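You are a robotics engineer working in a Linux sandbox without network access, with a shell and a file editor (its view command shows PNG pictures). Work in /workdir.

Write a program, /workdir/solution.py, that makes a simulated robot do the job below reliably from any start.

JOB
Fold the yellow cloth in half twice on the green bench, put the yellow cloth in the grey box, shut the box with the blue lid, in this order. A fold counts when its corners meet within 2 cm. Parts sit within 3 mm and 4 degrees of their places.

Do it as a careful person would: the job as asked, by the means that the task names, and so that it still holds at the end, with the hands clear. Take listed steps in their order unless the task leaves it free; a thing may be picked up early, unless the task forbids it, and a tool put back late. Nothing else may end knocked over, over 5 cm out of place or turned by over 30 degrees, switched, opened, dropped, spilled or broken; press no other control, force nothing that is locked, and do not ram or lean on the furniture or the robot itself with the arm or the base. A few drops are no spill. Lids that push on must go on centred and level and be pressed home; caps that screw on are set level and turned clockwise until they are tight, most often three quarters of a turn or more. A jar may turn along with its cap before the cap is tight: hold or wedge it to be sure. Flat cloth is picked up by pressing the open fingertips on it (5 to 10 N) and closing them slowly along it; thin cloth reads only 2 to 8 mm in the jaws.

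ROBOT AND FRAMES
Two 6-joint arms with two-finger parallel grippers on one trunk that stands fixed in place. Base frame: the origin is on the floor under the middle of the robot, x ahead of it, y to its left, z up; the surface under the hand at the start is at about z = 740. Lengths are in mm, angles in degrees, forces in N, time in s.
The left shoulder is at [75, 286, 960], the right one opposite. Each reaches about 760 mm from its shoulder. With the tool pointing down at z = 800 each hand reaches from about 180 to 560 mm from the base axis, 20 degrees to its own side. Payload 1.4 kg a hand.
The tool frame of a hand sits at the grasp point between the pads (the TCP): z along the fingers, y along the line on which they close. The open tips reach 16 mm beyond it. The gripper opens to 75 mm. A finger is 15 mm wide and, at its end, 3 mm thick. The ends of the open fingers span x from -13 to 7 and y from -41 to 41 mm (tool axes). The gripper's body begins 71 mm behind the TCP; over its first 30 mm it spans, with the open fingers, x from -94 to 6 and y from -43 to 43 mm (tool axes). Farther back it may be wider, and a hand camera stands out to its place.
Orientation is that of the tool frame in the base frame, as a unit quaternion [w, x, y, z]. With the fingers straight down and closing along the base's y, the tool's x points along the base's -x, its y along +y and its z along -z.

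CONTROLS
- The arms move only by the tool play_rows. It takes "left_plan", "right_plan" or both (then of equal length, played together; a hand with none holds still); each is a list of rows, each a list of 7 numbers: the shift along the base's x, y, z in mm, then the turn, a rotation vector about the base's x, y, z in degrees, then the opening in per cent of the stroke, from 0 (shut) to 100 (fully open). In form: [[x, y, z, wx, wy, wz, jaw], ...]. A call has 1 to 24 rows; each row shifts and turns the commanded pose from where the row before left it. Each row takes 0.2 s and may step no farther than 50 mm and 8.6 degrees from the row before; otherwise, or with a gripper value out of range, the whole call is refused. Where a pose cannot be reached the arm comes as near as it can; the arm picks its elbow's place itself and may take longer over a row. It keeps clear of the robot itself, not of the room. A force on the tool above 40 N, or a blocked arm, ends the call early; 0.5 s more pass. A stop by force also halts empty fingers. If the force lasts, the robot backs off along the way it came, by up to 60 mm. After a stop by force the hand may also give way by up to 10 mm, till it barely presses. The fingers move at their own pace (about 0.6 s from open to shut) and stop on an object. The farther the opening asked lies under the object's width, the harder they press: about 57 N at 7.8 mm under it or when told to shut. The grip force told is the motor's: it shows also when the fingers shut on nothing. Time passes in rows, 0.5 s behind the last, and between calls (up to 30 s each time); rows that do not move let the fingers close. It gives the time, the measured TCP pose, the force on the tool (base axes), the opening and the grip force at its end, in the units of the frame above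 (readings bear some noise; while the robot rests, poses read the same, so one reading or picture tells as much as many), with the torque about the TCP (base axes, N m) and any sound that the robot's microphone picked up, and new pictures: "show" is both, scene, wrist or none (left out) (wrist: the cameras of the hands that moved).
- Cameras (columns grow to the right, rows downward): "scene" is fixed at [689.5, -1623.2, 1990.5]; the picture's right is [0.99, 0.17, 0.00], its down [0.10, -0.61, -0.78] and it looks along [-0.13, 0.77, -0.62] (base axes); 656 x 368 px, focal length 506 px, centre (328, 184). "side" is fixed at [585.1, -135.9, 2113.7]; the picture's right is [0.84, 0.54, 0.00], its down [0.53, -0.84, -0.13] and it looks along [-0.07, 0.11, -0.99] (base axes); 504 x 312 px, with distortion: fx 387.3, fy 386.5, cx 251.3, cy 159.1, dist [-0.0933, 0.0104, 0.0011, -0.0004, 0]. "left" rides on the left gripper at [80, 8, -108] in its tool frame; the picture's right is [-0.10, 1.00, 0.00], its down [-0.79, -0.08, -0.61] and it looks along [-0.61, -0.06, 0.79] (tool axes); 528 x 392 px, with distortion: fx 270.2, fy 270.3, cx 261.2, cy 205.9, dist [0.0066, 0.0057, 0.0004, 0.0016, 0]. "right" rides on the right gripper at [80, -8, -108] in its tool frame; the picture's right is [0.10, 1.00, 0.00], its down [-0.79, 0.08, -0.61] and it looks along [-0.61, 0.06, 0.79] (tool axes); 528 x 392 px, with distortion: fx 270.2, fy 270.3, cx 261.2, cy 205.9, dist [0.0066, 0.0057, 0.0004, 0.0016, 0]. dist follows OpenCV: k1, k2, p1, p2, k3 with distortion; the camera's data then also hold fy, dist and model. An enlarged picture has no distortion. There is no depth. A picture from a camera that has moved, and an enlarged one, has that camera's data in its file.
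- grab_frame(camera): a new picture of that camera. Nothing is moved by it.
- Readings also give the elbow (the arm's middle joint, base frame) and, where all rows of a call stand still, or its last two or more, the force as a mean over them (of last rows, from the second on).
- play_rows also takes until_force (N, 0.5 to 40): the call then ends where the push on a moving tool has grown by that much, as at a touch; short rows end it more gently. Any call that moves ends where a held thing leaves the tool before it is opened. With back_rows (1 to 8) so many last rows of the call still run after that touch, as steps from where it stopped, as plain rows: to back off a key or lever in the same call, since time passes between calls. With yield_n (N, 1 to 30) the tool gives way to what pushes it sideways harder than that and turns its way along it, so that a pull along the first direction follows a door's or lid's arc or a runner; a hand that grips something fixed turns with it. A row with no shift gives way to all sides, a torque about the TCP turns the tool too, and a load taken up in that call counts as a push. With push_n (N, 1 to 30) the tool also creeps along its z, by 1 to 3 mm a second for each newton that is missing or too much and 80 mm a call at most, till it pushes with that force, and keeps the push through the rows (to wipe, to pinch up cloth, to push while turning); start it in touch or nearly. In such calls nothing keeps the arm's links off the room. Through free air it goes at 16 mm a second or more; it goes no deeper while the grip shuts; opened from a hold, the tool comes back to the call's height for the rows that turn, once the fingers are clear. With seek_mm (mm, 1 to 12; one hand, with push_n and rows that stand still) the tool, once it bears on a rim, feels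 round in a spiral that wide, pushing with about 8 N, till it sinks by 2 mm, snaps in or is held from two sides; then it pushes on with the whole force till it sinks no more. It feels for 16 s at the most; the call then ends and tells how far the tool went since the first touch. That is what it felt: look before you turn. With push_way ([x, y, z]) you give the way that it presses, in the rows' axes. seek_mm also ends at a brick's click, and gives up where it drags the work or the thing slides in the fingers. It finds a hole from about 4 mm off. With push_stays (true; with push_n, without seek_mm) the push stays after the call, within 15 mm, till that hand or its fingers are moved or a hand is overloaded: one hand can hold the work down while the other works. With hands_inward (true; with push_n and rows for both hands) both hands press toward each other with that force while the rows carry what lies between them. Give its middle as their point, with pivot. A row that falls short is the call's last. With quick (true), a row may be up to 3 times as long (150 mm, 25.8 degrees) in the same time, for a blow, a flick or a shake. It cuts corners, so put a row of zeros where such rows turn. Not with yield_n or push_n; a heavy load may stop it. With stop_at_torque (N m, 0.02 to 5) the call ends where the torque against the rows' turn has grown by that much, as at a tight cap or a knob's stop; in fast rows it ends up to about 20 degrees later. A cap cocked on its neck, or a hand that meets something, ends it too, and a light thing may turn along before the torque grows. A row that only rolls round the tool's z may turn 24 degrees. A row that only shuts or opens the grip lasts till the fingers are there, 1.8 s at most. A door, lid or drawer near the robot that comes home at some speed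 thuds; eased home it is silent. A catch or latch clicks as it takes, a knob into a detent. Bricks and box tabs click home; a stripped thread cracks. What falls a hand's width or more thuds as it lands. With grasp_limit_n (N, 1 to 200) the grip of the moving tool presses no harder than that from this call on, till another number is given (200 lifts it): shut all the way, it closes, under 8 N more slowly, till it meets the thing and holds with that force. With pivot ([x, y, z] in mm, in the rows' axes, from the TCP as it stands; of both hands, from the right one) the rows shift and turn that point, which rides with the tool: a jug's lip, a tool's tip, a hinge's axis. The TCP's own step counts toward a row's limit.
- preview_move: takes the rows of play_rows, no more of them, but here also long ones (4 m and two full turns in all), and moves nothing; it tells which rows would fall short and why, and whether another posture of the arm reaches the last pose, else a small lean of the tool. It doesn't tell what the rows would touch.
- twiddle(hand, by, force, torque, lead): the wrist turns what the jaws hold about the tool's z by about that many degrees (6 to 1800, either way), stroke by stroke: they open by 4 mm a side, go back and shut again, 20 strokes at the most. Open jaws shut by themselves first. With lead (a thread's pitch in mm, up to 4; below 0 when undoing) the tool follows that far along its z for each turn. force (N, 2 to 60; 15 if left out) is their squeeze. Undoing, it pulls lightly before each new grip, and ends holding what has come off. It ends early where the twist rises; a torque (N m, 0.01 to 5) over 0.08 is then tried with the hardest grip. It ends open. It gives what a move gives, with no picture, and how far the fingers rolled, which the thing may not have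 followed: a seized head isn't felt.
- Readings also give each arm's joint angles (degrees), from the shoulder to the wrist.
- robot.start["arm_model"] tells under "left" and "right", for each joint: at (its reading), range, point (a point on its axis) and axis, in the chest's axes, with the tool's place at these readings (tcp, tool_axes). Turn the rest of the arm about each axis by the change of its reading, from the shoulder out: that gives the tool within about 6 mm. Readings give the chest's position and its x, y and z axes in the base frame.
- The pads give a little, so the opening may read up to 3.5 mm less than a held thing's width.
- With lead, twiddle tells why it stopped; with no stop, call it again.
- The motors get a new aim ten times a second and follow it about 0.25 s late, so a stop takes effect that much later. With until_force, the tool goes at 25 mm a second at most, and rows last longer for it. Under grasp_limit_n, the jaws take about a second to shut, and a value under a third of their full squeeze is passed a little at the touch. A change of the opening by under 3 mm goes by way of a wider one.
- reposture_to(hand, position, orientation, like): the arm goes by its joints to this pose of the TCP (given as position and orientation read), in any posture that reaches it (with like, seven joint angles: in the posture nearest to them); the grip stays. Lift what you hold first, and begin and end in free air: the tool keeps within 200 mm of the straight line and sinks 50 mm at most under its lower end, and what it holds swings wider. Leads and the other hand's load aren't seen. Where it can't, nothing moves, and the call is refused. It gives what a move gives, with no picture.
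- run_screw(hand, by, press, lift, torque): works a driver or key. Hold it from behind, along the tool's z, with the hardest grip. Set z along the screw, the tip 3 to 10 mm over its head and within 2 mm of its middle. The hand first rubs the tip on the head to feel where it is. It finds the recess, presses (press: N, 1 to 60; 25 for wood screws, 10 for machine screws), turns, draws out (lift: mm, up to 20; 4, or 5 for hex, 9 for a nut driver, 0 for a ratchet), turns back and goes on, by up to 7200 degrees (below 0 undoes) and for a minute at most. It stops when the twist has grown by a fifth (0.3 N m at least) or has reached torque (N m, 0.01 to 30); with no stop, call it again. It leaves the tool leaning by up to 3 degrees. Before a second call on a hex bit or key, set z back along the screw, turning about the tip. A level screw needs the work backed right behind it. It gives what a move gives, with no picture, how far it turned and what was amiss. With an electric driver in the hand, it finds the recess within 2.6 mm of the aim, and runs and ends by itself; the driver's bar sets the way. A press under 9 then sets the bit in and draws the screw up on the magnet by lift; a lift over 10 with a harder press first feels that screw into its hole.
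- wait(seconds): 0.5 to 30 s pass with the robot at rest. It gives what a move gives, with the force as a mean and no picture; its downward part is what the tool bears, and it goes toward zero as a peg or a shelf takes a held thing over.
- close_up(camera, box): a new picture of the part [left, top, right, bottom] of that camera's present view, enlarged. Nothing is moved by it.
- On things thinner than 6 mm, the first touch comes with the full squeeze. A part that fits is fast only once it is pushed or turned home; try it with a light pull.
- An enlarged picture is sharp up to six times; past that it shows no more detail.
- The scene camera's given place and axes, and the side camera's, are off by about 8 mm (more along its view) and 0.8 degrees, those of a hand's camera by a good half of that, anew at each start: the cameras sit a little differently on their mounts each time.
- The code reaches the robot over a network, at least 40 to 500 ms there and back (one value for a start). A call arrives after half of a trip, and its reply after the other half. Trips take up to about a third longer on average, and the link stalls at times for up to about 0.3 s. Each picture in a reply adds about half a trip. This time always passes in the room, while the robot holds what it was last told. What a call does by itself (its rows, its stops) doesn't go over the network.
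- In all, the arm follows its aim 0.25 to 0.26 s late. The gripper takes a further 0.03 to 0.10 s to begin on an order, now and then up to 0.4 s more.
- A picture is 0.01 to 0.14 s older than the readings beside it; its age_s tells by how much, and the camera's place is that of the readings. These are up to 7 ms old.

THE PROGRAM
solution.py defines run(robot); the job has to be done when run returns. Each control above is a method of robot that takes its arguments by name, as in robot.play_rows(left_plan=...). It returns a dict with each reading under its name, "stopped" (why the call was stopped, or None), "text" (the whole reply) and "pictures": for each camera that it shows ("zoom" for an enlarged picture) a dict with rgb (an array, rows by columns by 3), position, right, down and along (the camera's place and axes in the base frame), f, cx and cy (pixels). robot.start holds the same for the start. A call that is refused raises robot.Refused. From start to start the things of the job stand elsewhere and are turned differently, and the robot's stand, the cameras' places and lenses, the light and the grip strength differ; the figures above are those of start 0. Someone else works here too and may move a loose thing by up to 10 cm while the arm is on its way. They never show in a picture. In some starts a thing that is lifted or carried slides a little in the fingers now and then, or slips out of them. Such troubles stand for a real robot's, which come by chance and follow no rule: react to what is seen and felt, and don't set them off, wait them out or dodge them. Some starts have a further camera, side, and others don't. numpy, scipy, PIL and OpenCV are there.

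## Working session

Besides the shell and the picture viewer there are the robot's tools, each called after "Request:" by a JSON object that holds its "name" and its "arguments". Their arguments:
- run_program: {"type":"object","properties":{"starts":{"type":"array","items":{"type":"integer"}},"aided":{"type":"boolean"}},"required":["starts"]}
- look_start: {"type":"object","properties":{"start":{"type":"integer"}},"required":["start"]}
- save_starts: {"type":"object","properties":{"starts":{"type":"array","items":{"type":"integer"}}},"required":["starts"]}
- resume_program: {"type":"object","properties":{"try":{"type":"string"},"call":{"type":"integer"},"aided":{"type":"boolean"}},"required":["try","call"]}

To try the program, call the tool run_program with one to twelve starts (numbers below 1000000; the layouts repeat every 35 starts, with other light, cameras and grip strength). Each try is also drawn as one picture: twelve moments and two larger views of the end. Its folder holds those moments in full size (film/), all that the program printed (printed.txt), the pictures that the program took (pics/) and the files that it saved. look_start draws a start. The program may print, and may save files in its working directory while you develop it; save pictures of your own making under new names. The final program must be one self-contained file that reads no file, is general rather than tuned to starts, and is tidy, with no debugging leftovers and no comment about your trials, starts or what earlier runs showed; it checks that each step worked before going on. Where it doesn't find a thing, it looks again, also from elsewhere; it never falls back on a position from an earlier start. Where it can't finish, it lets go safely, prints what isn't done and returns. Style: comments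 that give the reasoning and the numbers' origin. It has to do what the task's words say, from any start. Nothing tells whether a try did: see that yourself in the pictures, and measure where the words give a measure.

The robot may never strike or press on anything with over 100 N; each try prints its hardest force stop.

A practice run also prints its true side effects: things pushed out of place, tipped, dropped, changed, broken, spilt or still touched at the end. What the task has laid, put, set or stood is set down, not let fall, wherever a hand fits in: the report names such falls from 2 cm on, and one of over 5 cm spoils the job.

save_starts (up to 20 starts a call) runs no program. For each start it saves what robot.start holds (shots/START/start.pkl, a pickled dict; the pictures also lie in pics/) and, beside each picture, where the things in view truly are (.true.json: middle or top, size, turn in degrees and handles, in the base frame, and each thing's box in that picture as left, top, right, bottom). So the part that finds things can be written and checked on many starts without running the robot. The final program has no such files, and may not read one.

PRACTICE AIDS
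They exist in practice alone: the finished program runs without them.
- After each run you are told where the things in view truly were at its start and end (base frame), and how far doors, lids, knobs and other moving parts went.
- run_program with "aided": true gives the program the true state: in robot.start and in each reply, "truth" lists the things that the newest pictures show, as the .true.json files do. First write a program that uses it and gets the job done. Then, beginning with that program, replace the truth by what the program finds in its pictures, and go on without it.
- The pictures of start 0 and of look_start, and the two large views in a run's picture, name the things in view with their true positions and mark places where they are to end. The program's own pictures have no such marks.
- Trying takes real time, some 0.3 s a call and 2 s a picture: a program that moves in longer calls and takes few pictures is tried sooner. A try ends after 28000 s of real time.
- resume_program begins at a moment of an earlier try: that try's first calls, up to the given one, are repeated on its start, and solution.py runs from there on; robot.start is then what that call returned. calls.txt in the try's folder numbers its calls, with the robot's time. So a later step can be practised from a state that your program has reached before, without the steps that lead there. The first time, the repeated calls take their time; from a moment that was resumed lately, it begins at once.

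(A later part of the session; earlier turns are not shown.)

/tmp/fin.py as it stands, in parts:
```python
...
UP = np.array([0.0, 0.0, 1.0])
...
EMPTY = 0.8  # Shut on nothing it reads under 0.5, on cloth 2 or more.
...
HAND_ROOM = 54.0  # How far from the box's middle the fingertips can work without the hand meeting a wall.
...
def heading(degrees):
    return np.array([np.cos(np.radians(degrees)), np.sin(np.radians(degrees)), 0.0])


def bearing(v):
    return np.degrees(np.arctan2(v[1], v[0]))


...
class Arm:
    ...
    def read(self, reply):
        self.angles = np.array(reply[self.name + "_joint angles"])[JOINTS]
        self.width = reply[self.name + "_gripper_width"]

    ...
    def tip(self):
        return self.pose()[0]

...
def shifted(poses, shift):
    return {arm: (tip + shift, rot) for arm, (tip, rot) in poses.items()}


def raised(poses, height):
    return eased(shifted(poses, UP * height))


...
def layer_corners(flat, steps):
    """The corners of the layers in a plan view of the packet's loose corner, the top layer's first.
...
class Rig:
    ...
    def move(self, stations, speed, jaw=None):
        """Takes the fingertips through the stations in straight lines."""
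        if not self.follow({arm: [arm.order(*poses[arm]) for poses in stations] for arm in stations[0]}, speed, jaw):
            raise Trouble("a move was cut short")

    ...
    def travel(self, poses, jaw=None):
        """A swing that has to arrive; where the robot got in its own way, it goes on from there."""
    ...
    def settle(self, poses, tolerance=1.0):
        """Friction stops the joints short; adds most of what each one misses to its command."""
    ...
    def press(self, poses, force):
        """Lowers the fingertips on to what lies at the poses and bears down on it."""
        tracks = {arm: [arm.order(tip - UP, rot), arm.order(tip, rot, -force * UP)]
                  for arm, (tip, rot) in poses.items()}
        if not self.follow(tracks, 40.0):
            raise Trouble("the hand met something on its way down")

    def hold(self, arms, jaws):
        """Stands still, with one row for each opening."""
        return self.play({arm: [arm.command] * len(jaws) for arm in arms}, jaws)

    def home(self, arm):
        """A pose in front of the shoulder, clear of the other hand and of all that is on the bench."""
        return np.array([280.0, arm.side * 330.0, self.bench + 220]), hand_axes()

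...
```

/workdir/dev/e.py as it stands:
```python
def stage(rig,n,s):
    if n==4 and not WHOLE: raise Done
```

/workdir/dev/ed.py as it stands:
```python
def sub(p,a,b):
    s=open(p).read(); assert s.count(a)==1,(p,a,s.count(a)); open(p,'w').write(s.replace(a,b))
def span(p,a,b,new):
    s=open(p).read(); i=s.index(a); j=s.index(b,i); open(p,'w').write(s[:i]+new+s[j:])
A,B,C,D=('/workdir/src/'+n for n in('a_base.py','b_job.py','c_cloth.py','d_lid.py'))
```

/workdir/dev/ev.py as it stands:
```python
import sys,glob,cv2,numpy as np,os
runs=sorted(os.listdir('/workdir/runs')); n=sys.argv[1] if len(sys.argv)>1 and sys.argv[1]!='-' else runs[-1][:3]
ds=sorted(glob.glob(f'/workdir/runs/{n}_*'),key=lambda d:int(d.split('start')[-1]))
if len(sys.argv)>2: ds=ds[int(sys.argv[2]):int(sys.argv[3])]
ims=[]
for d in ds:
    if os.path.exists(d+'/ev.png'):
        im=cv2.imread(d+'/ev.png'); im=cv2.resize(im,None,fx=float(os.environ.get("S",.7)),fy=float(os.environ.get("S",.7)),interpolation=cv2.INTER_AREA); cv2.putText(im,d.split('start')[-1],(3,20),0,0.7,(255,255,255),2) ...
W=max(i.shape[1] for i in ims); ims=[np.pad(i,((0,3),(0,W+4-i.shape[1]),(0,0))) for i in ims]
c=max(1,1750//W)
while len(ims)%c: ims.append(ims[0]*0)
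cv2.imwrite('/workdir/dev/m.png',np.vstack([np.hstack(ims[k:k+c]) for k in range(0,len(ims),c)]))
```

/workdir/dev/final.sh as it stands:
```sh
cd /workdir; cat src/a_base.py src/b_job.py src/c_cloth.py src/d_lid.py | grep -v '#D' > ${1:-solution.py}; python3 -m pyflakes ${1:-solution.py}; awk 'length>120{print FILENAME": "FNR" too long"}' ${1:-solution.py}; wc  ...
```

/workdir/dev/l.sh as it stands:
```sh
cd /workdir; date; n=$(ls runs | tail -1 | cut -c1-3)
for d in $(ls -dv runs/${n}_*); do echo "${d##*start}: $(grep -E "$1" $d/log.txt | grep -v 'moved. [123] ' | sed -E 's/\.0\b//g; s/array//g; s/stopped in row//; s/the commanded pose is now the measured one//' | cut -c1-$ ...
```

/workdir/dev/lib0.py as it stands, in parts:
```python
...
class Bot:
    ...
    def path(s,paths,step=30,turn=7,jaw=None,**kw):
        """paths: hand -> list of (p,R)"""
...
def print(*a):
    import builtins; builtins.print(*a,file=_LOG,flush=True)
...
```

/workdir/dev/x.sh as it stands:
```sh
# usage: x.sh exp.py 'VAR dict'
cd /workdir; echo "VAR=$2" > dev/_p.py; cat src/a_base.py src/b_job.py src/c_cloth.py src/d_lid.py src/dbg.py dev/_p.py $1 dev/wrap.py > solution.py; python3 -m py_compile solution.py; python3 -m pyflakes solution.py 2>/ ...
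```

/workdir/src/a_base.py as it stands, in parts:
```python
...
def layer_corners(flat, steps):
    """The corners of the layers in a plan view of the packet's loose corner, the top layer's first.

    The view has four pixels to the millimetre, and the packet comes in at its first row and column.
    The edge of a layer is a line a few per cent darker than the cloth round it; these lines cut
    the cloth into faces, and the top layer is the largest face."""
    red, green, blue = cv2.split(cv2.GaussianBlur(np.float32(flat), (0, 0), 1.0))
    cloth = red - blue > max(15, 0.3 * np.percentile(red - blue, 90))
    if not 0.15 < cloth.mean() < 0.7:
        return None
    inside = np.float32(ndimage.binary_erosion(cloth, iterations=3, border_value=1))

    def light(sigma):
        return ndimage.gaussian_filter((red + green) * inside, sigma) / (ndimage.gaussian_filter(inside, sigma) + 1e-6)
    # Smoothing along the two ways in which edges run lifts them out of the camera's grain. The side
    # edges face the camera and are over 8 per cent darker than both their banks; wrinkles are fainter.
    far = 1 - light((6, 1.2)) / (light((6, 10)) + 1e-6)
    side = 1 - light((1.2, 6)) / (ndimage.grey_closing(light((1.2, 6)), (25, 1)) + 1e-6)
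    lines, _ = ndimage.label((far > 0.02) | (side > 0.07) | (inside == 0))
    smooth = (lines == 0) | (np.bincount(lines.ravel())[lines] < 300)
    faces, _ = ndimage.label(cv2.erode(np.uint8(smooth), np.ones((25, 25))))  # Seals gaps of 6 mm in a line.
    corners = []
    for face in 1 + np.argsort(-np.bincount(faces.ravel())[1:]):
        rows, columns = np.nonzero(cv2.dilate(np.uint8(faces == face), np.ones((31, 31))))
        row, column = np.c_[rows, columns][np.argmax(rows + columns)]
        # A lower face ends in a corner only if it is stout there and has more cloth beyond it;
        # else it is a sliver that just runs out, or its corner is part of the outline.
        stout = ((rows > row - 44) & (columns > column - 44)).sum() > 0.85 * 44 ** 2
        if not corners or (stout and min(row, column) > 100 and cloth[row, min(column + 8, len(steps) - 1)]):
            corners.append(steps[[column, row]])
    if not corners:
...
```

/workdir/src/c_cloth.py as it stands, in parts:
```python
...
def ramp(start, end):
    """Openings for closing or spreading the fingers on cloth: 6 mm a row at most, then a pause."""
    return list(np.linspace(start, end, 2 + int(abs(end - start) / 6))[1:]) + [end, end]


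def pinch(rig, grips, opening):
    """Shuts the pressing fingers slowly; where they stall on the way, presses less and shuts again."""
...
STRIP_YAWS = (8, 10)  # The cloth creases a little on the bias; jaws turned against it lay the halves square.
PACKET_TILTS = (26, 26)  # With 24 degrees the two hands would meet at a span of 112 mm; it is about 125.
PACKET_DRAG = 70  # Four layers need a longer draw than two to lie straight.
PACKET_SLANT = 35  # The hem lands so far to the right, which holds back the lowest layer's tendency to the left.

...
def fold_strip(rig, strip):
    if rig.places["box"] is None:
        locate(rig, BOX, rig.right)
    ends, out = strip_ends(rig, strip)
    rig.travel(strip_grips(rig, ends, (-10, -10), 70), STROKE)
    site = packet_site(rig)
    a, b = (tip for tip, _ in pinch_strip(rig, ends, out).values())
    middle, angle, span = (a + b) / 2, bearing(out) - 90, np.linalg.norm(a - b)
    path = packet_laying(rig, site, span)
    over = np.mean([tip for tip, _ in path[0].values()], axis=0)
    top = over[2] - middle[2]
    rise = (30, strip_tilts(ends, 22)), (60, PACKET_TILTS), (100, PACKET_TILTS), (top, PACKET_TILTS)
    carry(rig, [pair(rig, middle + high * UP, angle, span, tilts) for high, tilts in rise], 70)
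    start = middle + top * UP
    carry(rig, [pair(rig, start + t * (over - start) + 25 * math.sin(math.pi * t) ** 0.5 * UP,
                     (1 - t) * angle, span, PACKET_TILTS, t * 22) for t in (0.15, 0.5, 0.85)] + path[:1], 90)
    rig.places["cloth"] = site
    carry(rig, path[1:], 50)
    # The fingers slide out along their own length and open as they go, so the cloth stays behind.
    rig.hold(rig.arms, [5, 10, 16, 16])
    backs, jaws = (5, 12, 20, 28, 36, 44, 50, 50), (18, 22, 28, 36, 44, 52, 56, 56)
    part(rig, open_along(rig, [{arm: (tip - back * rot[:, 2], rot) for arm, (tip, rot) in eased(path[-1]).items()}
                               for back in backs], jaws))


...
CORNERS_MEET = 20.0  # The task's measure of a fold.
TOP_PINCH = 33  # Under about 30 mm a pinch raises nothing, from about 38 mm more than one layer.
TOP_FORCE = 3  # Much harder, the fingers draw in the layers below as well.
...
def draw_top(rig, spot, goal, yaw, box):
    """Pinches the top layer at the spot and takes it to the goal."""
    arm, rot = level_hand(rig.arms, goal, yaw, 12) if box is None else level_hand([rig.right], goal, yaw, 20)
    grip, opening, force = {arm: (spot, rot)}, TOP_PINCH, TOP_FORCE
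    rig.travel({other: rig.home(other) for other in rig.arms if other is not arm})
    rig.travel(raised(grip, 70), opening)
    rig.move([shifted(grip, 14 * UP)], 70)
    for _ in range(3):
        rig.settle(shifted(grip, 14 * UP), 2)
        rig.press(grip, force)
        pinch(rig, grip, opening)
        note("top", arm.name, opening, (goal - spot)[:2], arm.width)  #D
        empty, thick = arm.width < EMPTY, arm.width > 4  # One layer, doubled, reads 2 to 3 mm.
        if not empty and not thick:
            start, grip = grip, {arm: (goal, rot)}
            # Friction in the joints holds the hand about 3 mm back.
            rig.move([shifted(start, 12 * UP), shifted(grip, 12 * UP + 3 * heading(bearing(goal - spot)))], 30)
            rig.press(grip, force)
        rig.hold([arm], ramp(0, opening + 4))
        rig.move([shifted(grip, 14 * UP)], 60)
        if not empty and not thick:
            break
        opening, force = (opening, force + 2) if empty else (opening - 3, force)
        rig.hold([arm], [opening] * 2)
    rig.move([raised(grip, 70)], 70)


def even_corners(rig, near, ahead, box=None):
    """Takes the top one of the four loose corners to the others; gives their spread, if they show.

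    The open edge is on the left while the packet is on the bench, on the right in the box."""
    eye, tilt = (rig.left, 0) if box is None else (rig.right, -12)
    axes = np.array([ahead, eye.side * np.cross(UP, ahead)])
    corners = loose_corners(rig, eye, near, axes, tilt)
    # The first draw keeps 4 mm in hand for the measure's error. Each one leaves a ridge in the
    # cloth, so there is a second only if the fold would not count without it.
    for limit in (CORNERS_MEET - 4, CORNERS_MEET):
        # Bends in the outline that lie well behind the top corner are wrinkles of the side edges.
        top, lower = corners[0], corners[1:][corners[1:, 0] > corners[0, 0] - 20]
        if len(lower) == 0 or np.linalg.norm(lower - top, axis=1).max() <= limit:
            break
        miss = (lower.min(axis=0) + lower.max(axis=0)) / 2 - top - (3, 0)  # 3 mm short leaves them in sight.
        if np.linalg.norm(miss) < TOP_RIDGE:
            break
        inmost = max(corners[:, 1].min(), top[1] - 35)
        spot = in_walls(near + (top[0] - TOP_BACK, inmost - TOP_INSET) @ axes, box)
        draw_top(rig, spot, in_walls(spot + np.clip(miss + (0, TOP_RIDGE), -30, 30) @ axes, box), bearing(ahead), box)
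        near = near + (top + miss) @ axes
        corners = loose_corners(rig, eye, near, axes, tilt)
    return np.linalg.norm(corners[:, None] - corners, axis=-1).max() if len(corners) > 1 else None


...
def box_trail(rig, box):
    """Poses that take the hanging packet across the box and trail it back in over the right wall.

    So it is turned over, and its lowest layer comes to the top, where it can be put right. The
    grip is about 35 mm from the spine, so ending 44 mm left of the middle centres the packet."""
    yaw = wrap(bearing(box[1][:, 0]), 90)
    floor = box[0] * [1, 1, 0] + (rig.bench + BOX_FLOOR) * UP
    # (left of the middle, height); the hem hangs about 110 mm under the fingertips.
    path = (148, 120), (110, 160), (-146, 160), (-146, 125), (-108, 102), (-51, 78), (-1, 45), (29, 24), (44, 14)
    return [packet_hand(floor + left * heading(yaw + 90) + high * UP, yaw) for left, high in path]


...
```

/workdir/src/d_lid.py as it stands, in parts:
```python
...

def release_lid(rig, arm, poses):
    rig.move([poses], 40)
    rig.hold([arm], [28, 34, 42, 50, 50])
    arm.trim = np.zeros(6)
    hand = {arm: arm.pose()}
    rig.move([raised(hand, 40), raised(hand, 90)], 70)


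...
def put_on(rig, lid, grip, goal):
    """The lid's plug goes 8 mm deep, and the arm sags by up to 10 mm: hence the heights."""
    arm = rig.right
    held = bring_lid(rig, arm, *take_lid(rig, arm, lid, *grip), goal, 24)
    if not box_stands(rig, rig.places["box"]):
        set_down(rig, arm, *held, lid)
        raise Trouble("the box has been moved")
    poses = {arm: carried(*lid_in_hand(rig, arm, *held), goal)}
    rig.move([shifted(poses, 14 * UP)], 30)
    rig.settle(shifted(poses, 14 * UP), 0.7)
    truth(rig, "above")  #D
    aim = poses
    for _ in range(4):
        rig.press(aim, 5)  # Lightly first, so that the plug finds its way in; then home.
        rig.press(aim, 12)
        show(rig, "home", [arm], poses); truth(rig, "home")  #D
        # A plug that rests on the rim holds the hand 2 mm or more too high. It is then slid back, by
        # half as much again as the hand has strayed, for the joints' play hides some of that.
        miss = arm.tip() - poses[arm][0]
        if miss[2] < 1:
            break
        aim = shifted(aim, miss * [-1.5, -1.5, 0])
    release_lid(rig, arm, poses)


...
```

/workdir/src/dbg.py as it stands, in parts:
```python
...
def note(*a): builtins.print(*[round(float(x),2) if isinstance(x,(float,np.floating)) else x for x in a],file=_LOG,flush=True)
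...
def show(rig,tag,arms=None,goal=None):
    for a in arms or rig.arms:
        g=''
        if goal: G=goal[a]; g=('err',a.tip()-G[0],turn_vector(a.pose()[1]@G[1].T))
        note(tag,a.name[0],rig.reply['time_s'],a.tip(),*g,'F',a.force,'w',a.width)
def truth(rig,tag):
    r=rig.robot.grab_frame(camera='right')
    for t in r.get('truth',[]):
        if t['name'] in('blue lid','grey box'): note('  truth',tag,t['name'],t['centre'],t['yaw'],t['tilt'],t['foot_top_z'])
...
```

```bash
cd /workdir && W=100 bash dev/l.sh 'VAR|TROUBLE|^tips|^top|^gather|^home|^in box [1-9]' | sed -E 's/home r [0-9.]+ \[[^]]*\] err (\[[^]]*\])[^|]*/home \1/g; s/, /,/g' | cut -c1-1300; S=.5 X=2400 python3 dev/ev.py - 0 12
```

```text
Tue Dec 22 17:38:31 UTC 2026
145: VAR {'PACKET_SLANT': 50}|tips all 17 low 0 [[-7,2],[9,8]]|top left 33 [14.2 11.2] 1.4|tips all 11 low 0 [[-3,-5],[7,-10]]|gather 3.5 2.16|in box 16413 0 -6.13|tips all 33 low 27 [[-16,18],[3,11],[-4,-12],[11,10],[-7,13]]|top right 33 [15.4 10.8] 7.6|top right 30 [15.4 10.8] 1.6|tips all 28 low 17 [[9,-12],[13,9],[-3,13]]|top right 33 [ -6.9 -26.1] 1.9|tips all 28 low 21 [[-5,9],[-1,-18],[12,-2]]|home [-0.5 -0.7 -1.4]|
146: VAR {}|tips all 25 low 7 [[-10,15],[12,3],[6,8]]|top right 33 [16.3 -3.9] 0|top right 33 [16.3 -3.9] 0|top right 33 [16.3 -3.9] 5.4|tips all 36 low 30 [[-5,-4],[-10,2],[-40,5]]|gather 3.3 -1.02|in box 19587 4 0.28|tips all 40 low 11 [[6,2],[35,-25],[34,-25],[28,-16]]|top right 33 [22.8 15.9] 0|top right 33 [22.8 15.9] 1.8|tips all 11 low 11 [[-2,-6],[10,-6],[3,3]]|home [-1.4 -0.7 -2.9]|
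147: VAR {'PACKET_SLANT': 50}|tips all 21 low 21 [[-7,7],[9,7],[-10,16]]|gather 3.5 2.94|in box 19341 0 -2.1|tips all 35 low 23 [[2,4],[32,-14],[13,-3]]|top right 33 [17.1  5.5] 1.8|tips all 19 low 0 [[2,10],[13,-5]]|home [ 0.5 -1.1 -0.6]|
148: VAR {}|tips all 26 low 17 [[-8,6],[12,-11],[8,6]]|top left 33 [15.  -2.7] 0|top left 33 [15.  -2.7] 2.2|tips all 17 low 14 [[-17,24],[-2,16],[-12,27]]|gather 3.2 -2.37|in box 18720 0 -5.86|tips all 35 low 9 [[5,3],[22,-28],[16,-20]]|top right 33 [10.9 20.3] 0.1|top right 33 [10.9 20.3] 0|top right 33 [10.9 20.3] 0|tips all 35 low 16 [[-18,32],[5,6],[-4,19]]|top right 33 [16.1 11.7] 1.7|tips all 13 low 0 [[6,8],[7,-5]]|home [ 1.9 -0.5  2.5]|home [ 1.2 -0.5  2.7]|home [-2.1  0.6 -1.1]|
158: VAR {'PACKET_SLANT': 50}|tips all 41 low 0 [[-30,22],[9,7],[8,8]]|top left 33 [30. -8.] 3|tips all 26 low 0 [[2,0],[26,-9]]|top left 33 [21.4 -2.3] 2.8|tips all 26 low 0 [[5,0],[25,-17]]|gather 2.5 2.46|in box 17938 0 -0.43|tips all 44 low 0 [[11,9],[-32,18]]|TROUBLE shut the lid slipped out of the fingers|TROUBLE shut the lid slipped out of the fingers|TROUBLE shut the lid slipped out of the fingers|home [ 0.   0.3 -0.4]|
159: VAR {'PACKET_SLANT': 50}|tips all 19 low 11 [[-10,8],[7,0],[5,10]]|top left 33 [13.   2.5] 2.1|tips all 9 low 8 [[-3,8],[6,9],[0,15]]|gather 3 -2.44|in box 17989 0 -0.46|tips all 60 low 60 [[-35,30],[12,2],[9,9],[-39,35]]|top right 33 [18.1  4.9] 1.4|tips all 40 low 8 [[1,13],[29,-16],[26,-8]]|top right 33 [23.4 18. ] 2|tips all 8 low 0 [[9,6],[12,-2]]|home [ 2.6 -1.   6.2]|home [ 2.1 -0.3  6.3]|home [-1.6 -2.7  3.2]|home [-0.7 -0.1  3.2]|home [2.9 1.8 2.4]|home [1.9 0.2 3.2]|home [-1.5  0.1 -1. ]|
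160: VAR {'PACKET_SLANT': 50}|tips all 22 low 13 [[-6,5],[14,-5],[8,7]]|top left 33 [13.8  1.4] 2.1|tips all 13 low 13 [[-2,1],[7,-1],[4,6],[1,11]]|gather 6.7 -3.57|in box 16280 0 -7.48|tips all 33 low 0 [[8,3],[32,-19]]|top right 33 [21.  15.2] 2|tips all 0 low 0 [[10,10]]|home [3.  0.8 2.7]|home [1.5 0.6 2.7]|home [1.3 0.5 2.5]|home [1.4 0.2 2.7]|
167: VAR {}|tips all 21 low 9 [[-11,4],[9,-2],[5,6]]|top left 33 [15.2  3.4] 2.1|tips all 16 low 10 [[-4,12],[9,2],[1,9]]|gather 3.8 -2.61|in box 16244 0 -3.63|tips all 18 low 0 [[3,6],[9,-12]]|top right 33 [ 0.1 10.5] 2.2|tips all 9 low 0 [[0,10],[5,2]]|TROUBLE shut the lid has been moved|home [3.2 1.  5.4]|home [3.1 0.1 4.8]|home [-0.5 -1.9  2.5]|home [-1.9 -1.7 -0.8]|
170: VAR {}|tips all 19 low 9 [[-7,5],[10,-3],[7,5]]|top left 33 [12.6  1.8] 1.6|tips all 17 low 10 [[-10,22],[4,12],[-2,20]]|gather 5.9 -3.42|in box 16233 0 -15.39|tips all 20 low 0 [[7,7],[8,-13]]|top right 33 [-1.9 12.5] 2.4|tips all 7 low 0 [[2,7],[3,0]]|TROUBLE shut the lid slipped out of the fingers|home [ 4.1 -0.4  2.9]|home [ 1.5 -0.3  2.7]|home [0.5 0.4 3.1]|home [-2.2  0.8 -0.8]|
171: VAR {}|TROUBLE fold the fingers did not get both layers|TROUBLE fold a move was cut short|TROUBLE fold the cloth lies crumpled|tips all 42 low 38 [[-32,-6],[10,-4],[-16,25]]|TROUBLE even_on_bench the corners of the cloth are out of reach|tips all 47 low 0 [[19,-6],[-20,19]]|gather 2.4 0.71|gather 0.1 -2.93|TROUBLE stow the fingers did not get all the layers|gather 7.5 -21.02|in box 16498 523 36.89|in box 16143 11 0.2|tips all 46 low 46 [[-15,-2],[-8,-15],[-33,23]]|top right 33 [ -8.6 -13.1] 2.2|tips all 44 low 11 [[-8,20],[5,-16],[16,-17]]|top right 33 [10.9 29.5] 6.4|top right 30 [10.9 29.5] 2.8|tips all 40 low 0 [[-6,17],[4,-22]]|home [0.2 0.3 0.9]|
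173: VAR {}|tips all 12 low 4 [[-2,7],[9,5],[6,8]]|gather 4.4 -3.63|in box 16230 0 -3.41|tips all 35 low 35 [[-21,4],[4,7],[-27,22]]|top right 33 [ 6.8 -0.9] 1.9|tips all 46 low 28 [[-2,4],[26,-34],[24,-16],[15,-7]]|top right 33 [20.  16.8] 0.1|top right 33 [20.  16.8] 0|top right 33 [20.  16.8] 0|tips all 32 low 32 [[-22,20],[7,6],[-2,21],[-16,29]]|home [ 1.2 -3.   3.3]|home [ 0.7 -0.9  3.2]|home [ 0.7 -0.3  3.1]|home [ 0.8 -0.2  3.6]|home [-0.4 -3.8  3. ]|home [ 0.8 -1.8  3.1]|home [ 0.  -0.4  3.7]|home [-0.1  1.2  3.1]|home [ 0.1 -3.5  3.7]|home [ 0.4 -1.4  4. ]|home [ 0.3 -0.7  3.7]|home [-0.3  0.2  3.5]|home [ 0.8 -2.2  3.6]|home [ 1.1 -1.5  3.1]|home [ 0.5 -0.2  3.8]|home [-0.3  0.6  3.1]|home [-1.  -2.   3.3]|home [ 1.3 -1.3  3.7]|home [ 0.4 -0.3  3. ]|home [0.7 0.8 3.6]|home [-0.4  0.1 -0.3]|
174: VAR {}|tips all 19 low 0 [[-11,16],[7,9]]|top left 33 [15.1 -0.2] 2|tips all 6 low 0 [[0,-2],[2,-8]]|gather 3.8 -4.09|in box 16429 0 -8.31|tips all 0 low 0 [[6,8]]|TROUBLE shut the lid has been moved|home [ 0.8 -2.   2.4]|home [ 0.9 -1.1  2.7]|home [ 1.1 -0.3  2.4]|home [0.8 0.2 2.2]|home [4.1 0.1 5.5]|home [ 3.3 -1.7  5.4]|home [1.4 0.4 5.6]|home [-2.5 -2.   2.6]|home [ 0.6  1.1 -0.7]|
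```

View /workdir/dev/m.png

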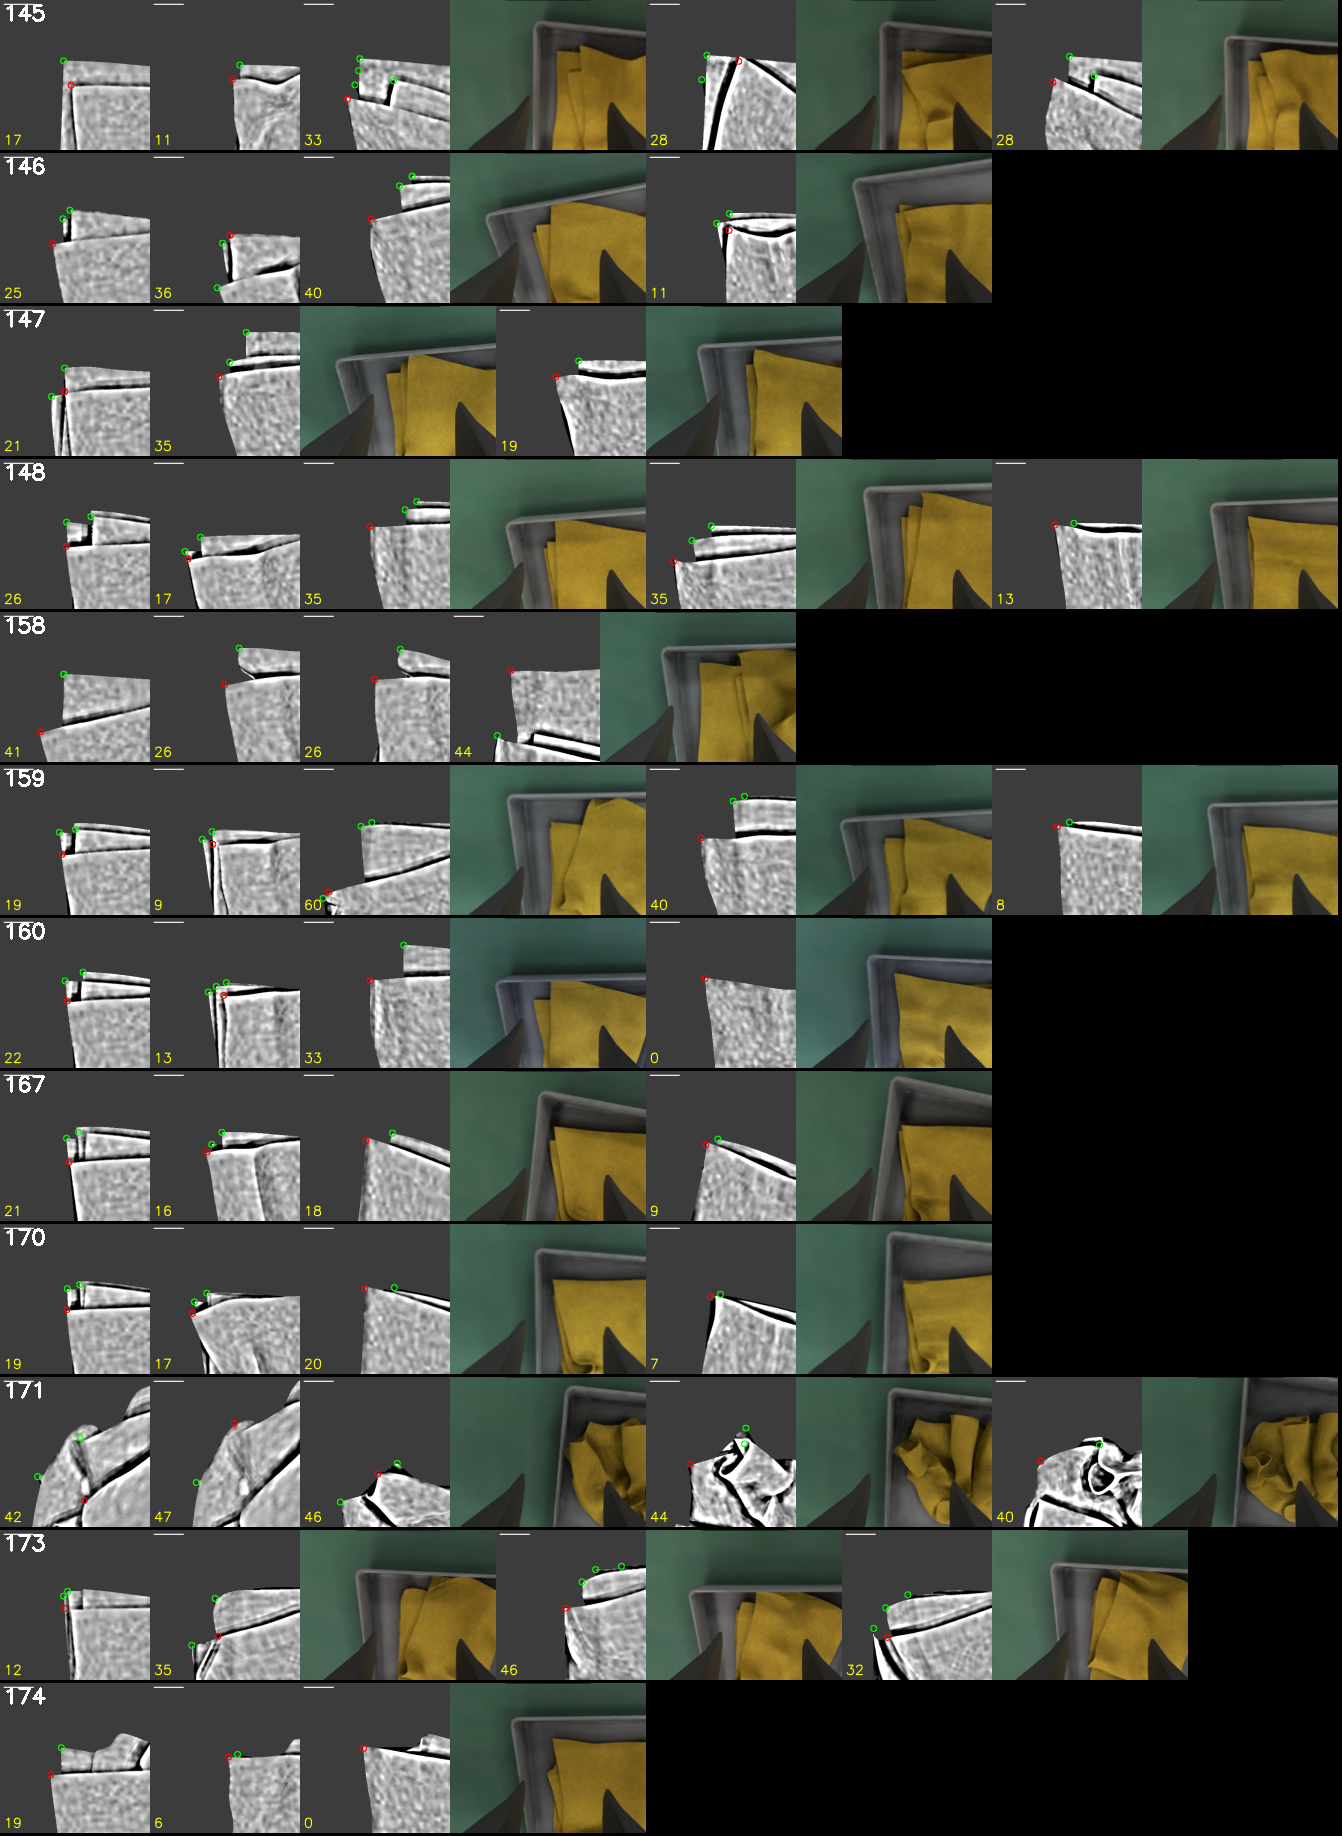

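```bash
cd /workdir && cp -r src dev/src_115; grep -vE '^(spot|trace|calibrate|turns|cameras)' runs/115_start171/log.txt | sed -n '12,48p' | sed 's/\.0,/,/g' | cut -c1-190; for s in 159 167 174 173; do grep -E '^home|seat miss \[ *-?[0-9]\.' runs/115_start$s/log.txt | sed -E 's/home r [0-9.]+ \[[^]]*\] err //; s/ F .*//' | head -9| tr '\n' '|'; echo; done; python3 - <<'E'
import cv2,numpy as np,glob
f=sorted(glob.glob('runs/115_start171/pics/*.png')); print([x.split('/')[-1][:-4] for x in f[16:44]])
im=[cv2.resize(cv2.imread(x),(396,294)) for x in f[20:35]]
cv2.imwrite('dev/m.png',np.vstack([np.hstack(im[i:i+5]) for i in (0,5,10)]))
E
```

```text
carry l 71.4 [420.1 192.8 902.4] err [-3.5 -1.9 -0.8] [-0.2  0.7  6. ] F [0.6 0.1 2. ] w 2.8
carry r 71.4 [241.6 -25.  905.1] err [3.  0.6 1.9] [-16.2  10.6  -0.1] F [-1.8 -2.9 -0.4] w 2.5
carry l 78.2 [564.9  73.1 758. ] err [-3.5 -0.1  2.9] [ -8.3 -17.8   0.1] F [-2.9  1.7  1.2] w 2.8
carry r 78.2 [ 386.5 -144.6  757.6] err [3.  2.6 2.5] [-0.1 -0.9  0.1] F [-0.6  0.2  0.6] w 2.5
inspect [[270, -73.0], [393, -160.0], [586, 70.0], [470, 161.0]] [150.3 300.8 147.5 307.7] [-0.9  0.9  0. ]
packet site [452.   10.  739.1] [0. 0. 0.]
settled l 95.2 [362.9  52.8 765. ] err [-1.   0.  -0.1] [ 0.1 -0.1  0. ] F [ 0.3 -0.6  1.4] w 74.5
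settled r 95.2 [487.9 -46.7 767.1] err [0.9 2.1 2. ] [ 0.3 -0.6  0.2] F [-5.5 -3.2 -0.4] w 74.8
edge again left 1.57
edge again right 5.3
settled l 101.6 [377.7  41.1 749.7] err [ 0.4 -0.5  0.6] [-0.1 -0.   0.1] F [-0.4 -0.5  0.4] w 57.7
settled r 101.6 [471.5 -34.6 750.7] err [0.1 1.2 1.6] [ 0.2 -0.  -0. ] F [-0.7 -0.1  0.4] w 74.8
STOPPED 111.6 ['stopped in row 11 (right hand): the held thing left the tool; the commanded pose is now the measured one'] [13.9]
extents [148, 136.0] 4.9 3.2
extents [149, 130.0] 3.0 3.2
TROUBLE fold the fingers did not get both layers
inspect [[285, -91.0], [422, -155.0], [580, 65.0], [459, 151.0]] [151.4 270.8 148.5 298.1] [-4.3  2.6  0. ]
packet site [452.   10.  739.1] [0. 0. 0.]
settled l 172.4 [361.7  42.1 766.9] err [ 0.3 -0.7  1.8] [-0.2 -0.3  0.3] F [-0.7  0.6  0.1] w 75.1
settled r 172.4 [491.4 -46.  765.7] err [0.7 1.8 0.6] [-0.1  0.1  0.1] F [-0.3 -1.3 -0.3] w 74.4
edge again left 5.77
edge again right 3.93
settled l 178.9 [382.1  28.2 750.2] err [ 2.9 -2.   1.1] [-0.4 -0.6 -0.2] F [ 0.9 -0.1  0. ] w 58.1
settled r 178.9 [474.2 -36.8 746.4] err [-1.   0.1 -2.7] [-0.1  0.1  0. ] F [-0.6 -0.4 -0.4] w 74.4
STOPPED 187.4 ['stopped in row 11 (right hand): the held thing left the tool; the commanded pose is now the measured one'] [14.2]
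extents [132, 129.0] 8.2 3.4
carry l 200.8 [408.6   4.  902.1] err [ 28.9 -27.   31. ] [-4.2 -7.2 -0.9] F [-0.2  1.   1.6] w 8.1
carry r 200.8 [475.  -44.6 858.7] err [  0.3  -7.  -12.4] [  4.8  -7.7 -12.2] F [ 8.3  2.7 -1.6] w 3.4
STOPPED 204.3 ["left hand short: row 14 (row 14: the arm can't take that pose from this posture; short by 17.0 mm and 4.0"] [8.1, 3.4]
TROUBLE fold a move was cut short
inspect [[630, -122.0], [698, -54.0], [587, 63.0], [545, -29.0]] [ 96.2 161.4 100.8 126.8] [-2.2 -3.1  0. ]
inspect [[639, -128.0], [690, -49.0], [595, 68.0], [545, -30.0]] [ 94.8 150.6 108.8 135.9] [-1.7 -1.1  0. ]
TROUBLE fold the cloth lies crumpled
inspect [[549, -71.0], [659, -131.0], [686, -19.0], [591, 65.0]] [126.1 115.5 126.6 142.4] [-4.6  2.2  0. ]
inspect [[641, -130.0], [688, -53.0], [592, 65.0], [540, -31.0]] [ 90.4 151.5 109.2 140.9] [ 0.2 -0.6  0. ]
tips all 42 low 38 [[-32, -6], [10, -4], [-16, 25]]
TROUBLE even_on_bench the corners of the cloth are out of reach
seat miss [ -1.7 759.6 -36.8] -35.31 0.23|[ 2.6 -1.   6.2] [-0.  -0.6 -0.2]|[ 2.1 -0.3  6.3] [-0.4 -1.2 -0. ]|[-1.6 -2.7  3.2] [-1.6 -1.1 -0.2]|[-0.7 -0.1  3.2] [-1.5 -0.7 -0.3]|seat miss [-1.6 -3.1  5.9] 0.21 0.54|[2.9 1.8 2.4] [ 0.2 -0.7  0.2]|[1.9 0.2 3.2] [ 0.1 -1.4  0.2]|[-1.5  0.1 -1. ] [ 0.2 -1.1  0.3]|
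seat miss [  8.9 635.6 -36.6] -34.93 0.19|seat miss [ -6.3 245.9 -35.3] 0.05 0.37|[3.2 1.  5.4] [ 0.3 -0.6  0.1]|[3.1 0.1 4.8] [ 0.2 -1.4  0.5]|[-0.5 -1.9  2.5] [-0.2 -1.7  0. ]|[-1.9 -1.7 -0.8] [-0.3 -0.7 -0.8]|seat miss [-0.3 -1.6  0.6] -0.68 0.09|
[ 0.8 -2.   2.4] [-1.1  0.   0.2]|[ 0.9 -1.1  2.7] [-1.1 -0.4  0.1]|[ 1.1 -0.3  2.4] [-1.1 -0.6  0.1]|[0.8 0.2 2.2] [-1.1 -0.9  0. ]|seat miss [-0.5 -3.9  5.7] 0.73 0.41|[4.1 0.1 5.5] [-0.1 -0.7  0.1]|[ 3.3 -1.7  5.4] [-0.4 -1.6 -0.1]|[1.4 0.4 5.6] [-0.6 -2.1  0.1]|[-2.5 -2.   2.6] [-1.5 -1.8 -0.1]|
[ 1.2 -3.   3.3] [-1.6 -0.4 -0.1]|[ 0.7 -0.9  3.2] [-1.6 -0.7  0.2]|[ 0.7 -0.3  3.1] [-1.6 -0.8  0.3]|[ 0.8 -0.2  3.6] [-1.6 -1.   0.2]|seat miss [ 1.1 -2.9  4. ] 0.33 0.41|[-0.4 -3.8  3. ] [-1.6 -0.1  0. ]|[ 0.8 -1.8  3.1] [-1.6 -0.2  0.2]|[ 0.  -0.4  3.7] [-1.7 -0.5  0.4]|[-0.1  1.2  3.1] [-1.6 -0.4  0.4]|
['038_left', '039_right', '043_left', '044_right', '047_left', '048_right', '053_left', '054_right', '067_left', '068_right', '077_left', '078_right', '093_left', '097_left', '110_left', '111_right', '119_left', '120_right', '134_left', '148_left', '149_right', '153_left', '154_right', '160_left', '161_right', '165_left', '166_right', '169_left']
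```

View /workdir/dev/m.png

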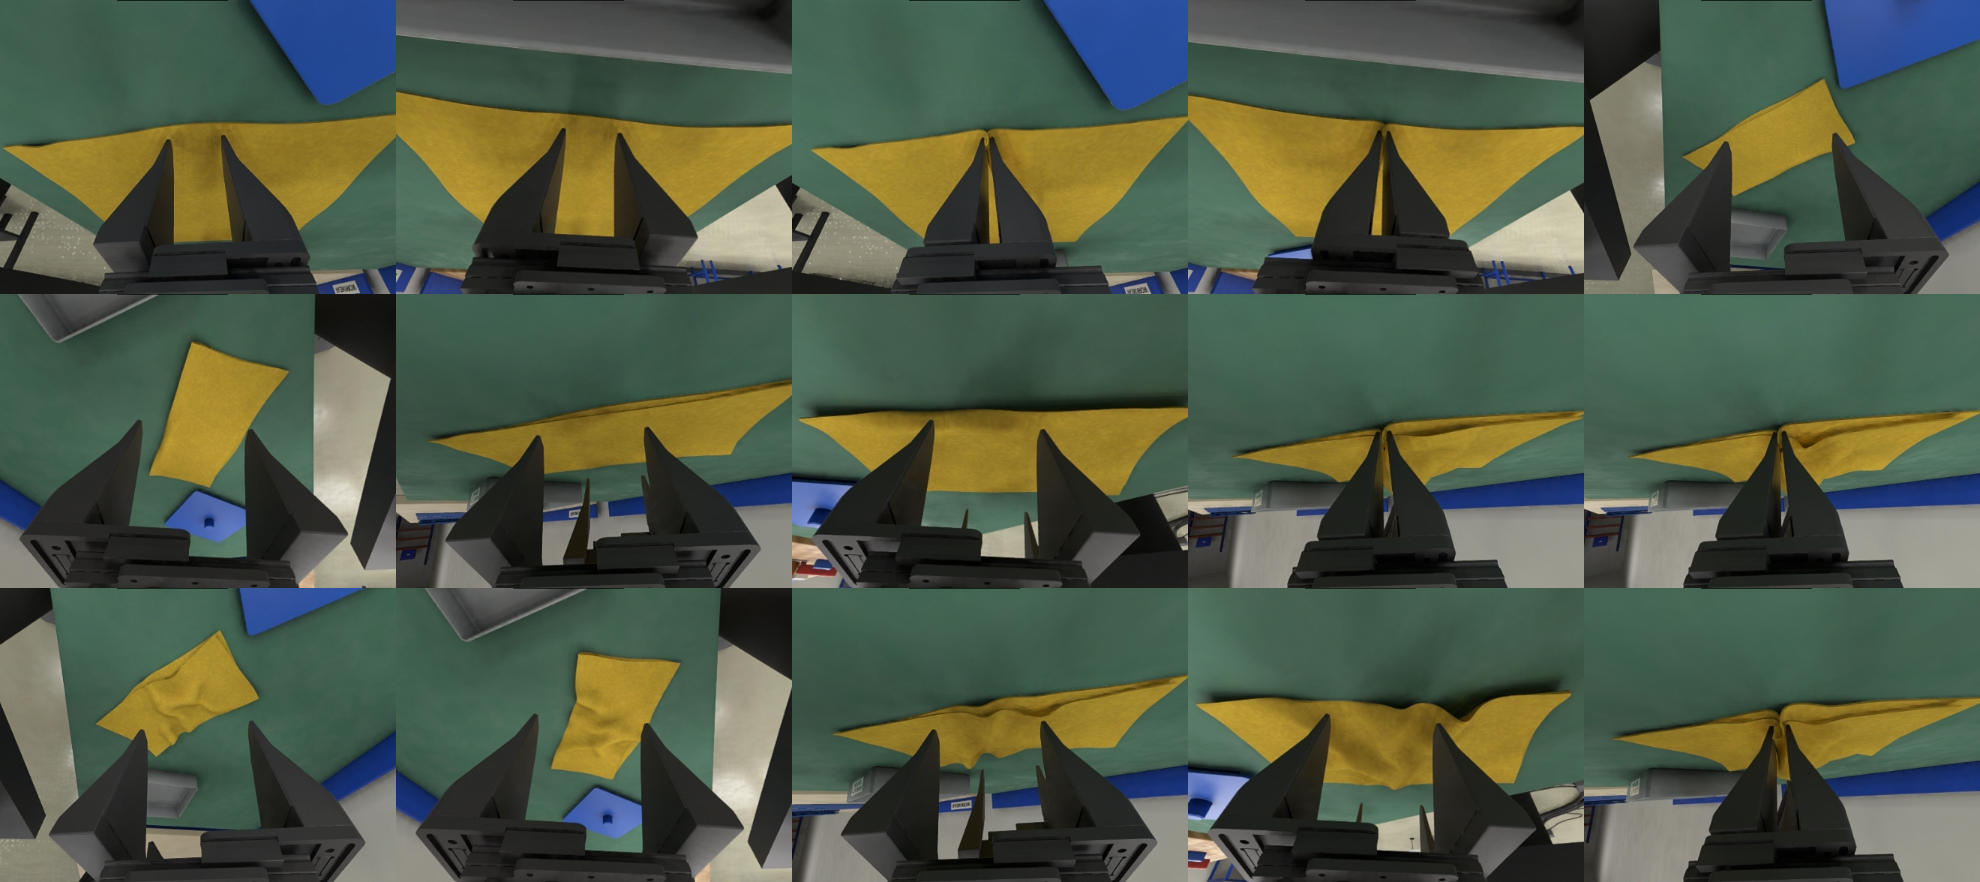

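```bash
cd /workdir/dev && python3 - <<'E'
from ed import *
span(D,"    rig.move([shifted(poses, 14 * UP)], 30)\n","    release_lid(rig, arm, poses)\n\n\ndef seated",
"""    # Friction in the joints swings the hand about 2 mm outward on its way down.
    aim = shifted(poses, -2 * heading(bearing(goal[0] - arm.base)))
    for _ in range(4):
        rig.move([shifted(aim, 24 * UP), shifted(aim, 14 * UP)], 30)
        rig.settle(shifted(aim, 14 * UP), 0.7)
        rig.press(aim, 5)  # Lightly first, so that the plug finds its way in; then home.
        rig.press(aim, 12)
        show(rig, "home", [arm], poses); truth(rig, "home")  #D
        # A plug that is 3 mm or more off rests on the rim, and holds the hand over 2 mm too high.
        miss = arm.tip() - poses[arm][0]
        if miss[2] < 1.5:
            break
        aim = shifted(aim, -3.5 * heading(bearing(miss)))
""")
sub(C,"    middle, angle, span = (a + b) / 2, bearing(out) - 90, np.linalg.norm(a - b)\n",
"    middle, angle, span = (a + b) / 2, bearing(out) - 90, max(np.linalg.norm(a - b), PACKET_SPAN)\n")
sub(C,"PACKET_TILTS = (26, 26)  # With 24 degrees the two hands would meet at a span of 112 mm; it is about 125.\n",
"PACKET_TILTS = (26, 26)  # With 24 degrees the two hands would meet at a span of 112 mm.\nPACKET_SPAN = 120  # The least that keeps them apart; the strip's width less the insets is about 125.\n")
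sub(C,"PACKET_SLANT = 35  # The hem lands so far to the right, which holds back the lowest layer's tendency to the left.",
"PACKET_SLANT = 35  # The hem lands so far to the right; drawn straight, the lowest layer ends 15 mm to the left.")
span(C,"    grip, opening, force = {arm: (spot, rot)}","\n\ndef even_corners",
'''    opening, force = TOP_PINCH, TOP_FORCE
    outward = heading(yaw + (90 if box is None else -90))
    rig.travel({other: rig.home(other) for other in rig.arms if other is not arm})
    rig.travel(raised({arm: (spot, rot)}, 70), opening)
    # Where the cloth lies dead flat the fingers only slide over it, so each new pinch is set aside.
    for aside in (0, 7, -6, 4):
        grip, end = ({arm: (place + aside * outward, rot)} for place in (spot, goal))
        rig.move([shifted(grip, 14 * UP)], 70, opening)
        rig.settle(shifted(grip, 14 * UP), 2)
        rig.press(grip, force)
        pinch(rig, grip, opening)
        note("top", arm.name, opening, (goal - spot)[:2], arm.width)  #D
        empty, thick = arm.width < EMPTY, arm.width > 4  # One layer, doubled, reads 2 to 3 mm.
        if empty or thick:
            end = grip
        else:
            # Friction in the joints holds the hand about 3 mm back.
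            rig.move([shifted(grip, 12 * UP), shifted(end, 12 * UP + 3 * heading(bearing(goal - spot)))], 30)
            rig.press(end, TOP_FORCE)
        rig.hold([arm], ramp(0, opening + 4))
        rig.move([shifted(end, 20 * UP)], 60)
        if end is not grip:
            break
        opening, force = (TOP_PINCH, TOP_FORCE + 2) if empty else (TOP_PINCH - 3, TOP_FORCE)
    rig.move([raised(end, 70)], 70)
''')
sub(C,"cloth, so there is a second only if the fold would not count without it.\n    for limit in (CORNERS_MEET - 4, CORNERS_MEET):",
"cloth, so there are more only if the fold would not count without them.\n    for limit in (CORNERS_MEET - 4, CORNERS_MEET, CORNERS_MEET):")
sub(C,"""The
    grip is about 35 mm from the spine, so ending 44 mm left of the middle centres the packet.""","""The
    grip is about 35 mm from the spine, and ends as far left as it can, to draw the hem off the wall.""")
sub(C,"(-1, 45), (29, 24), (44, 14)\n","(-1, 45), (29, 24), (HAND_ROOM, 14)\n")
sub(A,"the cloth into faces, and the top layer is the largest face.","the cloth into faces, and the top layer's is the one that has most of the first column.")
sub(A,"    for face in 1 + np.argsort(-np.bincount(faces.ravel())[1:]):","    for face in 1 + np.argsort(-np.bincount(faces[:, 0], minlength=faces.max() + 1)[1:]):")
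E
cat > chk.py <<'E'
import ast,builtins,dis,sys,types
src=open(sys.argv[1]).read(); g={}; code=compile(src,'s','exec'); exec(code,g); used=set(); attrs=set()
def walk(c):
    st=set(); ld=set()
    for i in dis.get_instructions(c):
        if i.opname in('LOAD_GLOBAL','LOAD_NAME'):
            used.add(i.argval)
            if i.argval not in g and not hasattr(builtins,i.argval): print('undefined',c.co_name,i.argval)
    for k in c.co_consts:
        if isinstance(k,types.CodeType): walk(k)
walk(code); print('unused',[k for k in g if k not in used and not k.startswith('__')])
for f in ast.walk(ast.parse(src)):
    if isinstance(f,ast.FunctionDef):
        n=[x for x in ast.walk(f) if isinstance(x,ast.Name)]
        u=({x.id for x in n if isinstance(x.ctx,ast.Store)}|{a.arg for a in f.args.args})-{x.id for x in n if isinstance(x.ctx,ast.Load)}-{'_','self'}
        if u: print('unused local',f.name,u)
E
sed -i 's/python3 -m pyflakes/python3 dev\/chk.py/' final.sh; cd ..; bash dev/x.sh dev/e.py "{'all':dict(WHOLE=1)}"; timeout 100 python3 dev/fake.py 6 28 2>&1 | grep -v 'box has been moved' | tail -6 | cut -c1-200
cat > dev/v3.py <<'E'
import cv2,numpy as np,glob,sys,os,re
os.chdir('/tmp'); sys.path.insert(0,'/workdir'); import solution as S; os.chdir('/workdir')
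for d in sorted(glob.glob('runs/115_start*')):
    old=[eval(l[l.index('[['):]) for l in open(d+'/log.txt') if l.startswith('tips')]
    for f,o in zip(sorted(glob.glob(d+'/z*_tips.png')),old):
        c=S.layer_corners(cv2.imread(f)[...,::-1],np.arange(-50,50,.25))
        if c is None or np.abs(c[0]-o[0]).max()>1: print(f[9:22],o,None if c is None else c.round().tolist())
E
python3 dev/v3.py; bash dev/final.sh
```

```text
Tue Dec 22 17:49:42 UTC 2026
6 True {'on the bench': 25.079872407968907}
28 True {'on the bench': 25.079872407968907}
start158/z19_ [[11, 9], [-32, 18]] [[-36.0, 20.0], [10.0, 9.0]]
start171/z18_ [[19, -6], [-20, 19]] [[-36.0, -10.0], [-20.0, 19.0]]
start171/z28_ [[-15, -2], [-8, -15], [-33, 23]] [[-32.0, 22.0], [-8.0, -15.0], [-13.0, -3.0]]
start171/z29_ [[-8, 20], [5, -16], [16, -17]] [[-32.0, -18.0], [5.0, -16.0], [16.0, -17.0], [-10.0, 22.0]]
start171/z30_ [[-6, 17], [4, -22]] [[-34.0, 18.0], [4.0, -22.0]]
unused ['run']
1876 solution.py
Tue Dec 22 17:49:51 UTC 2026
```

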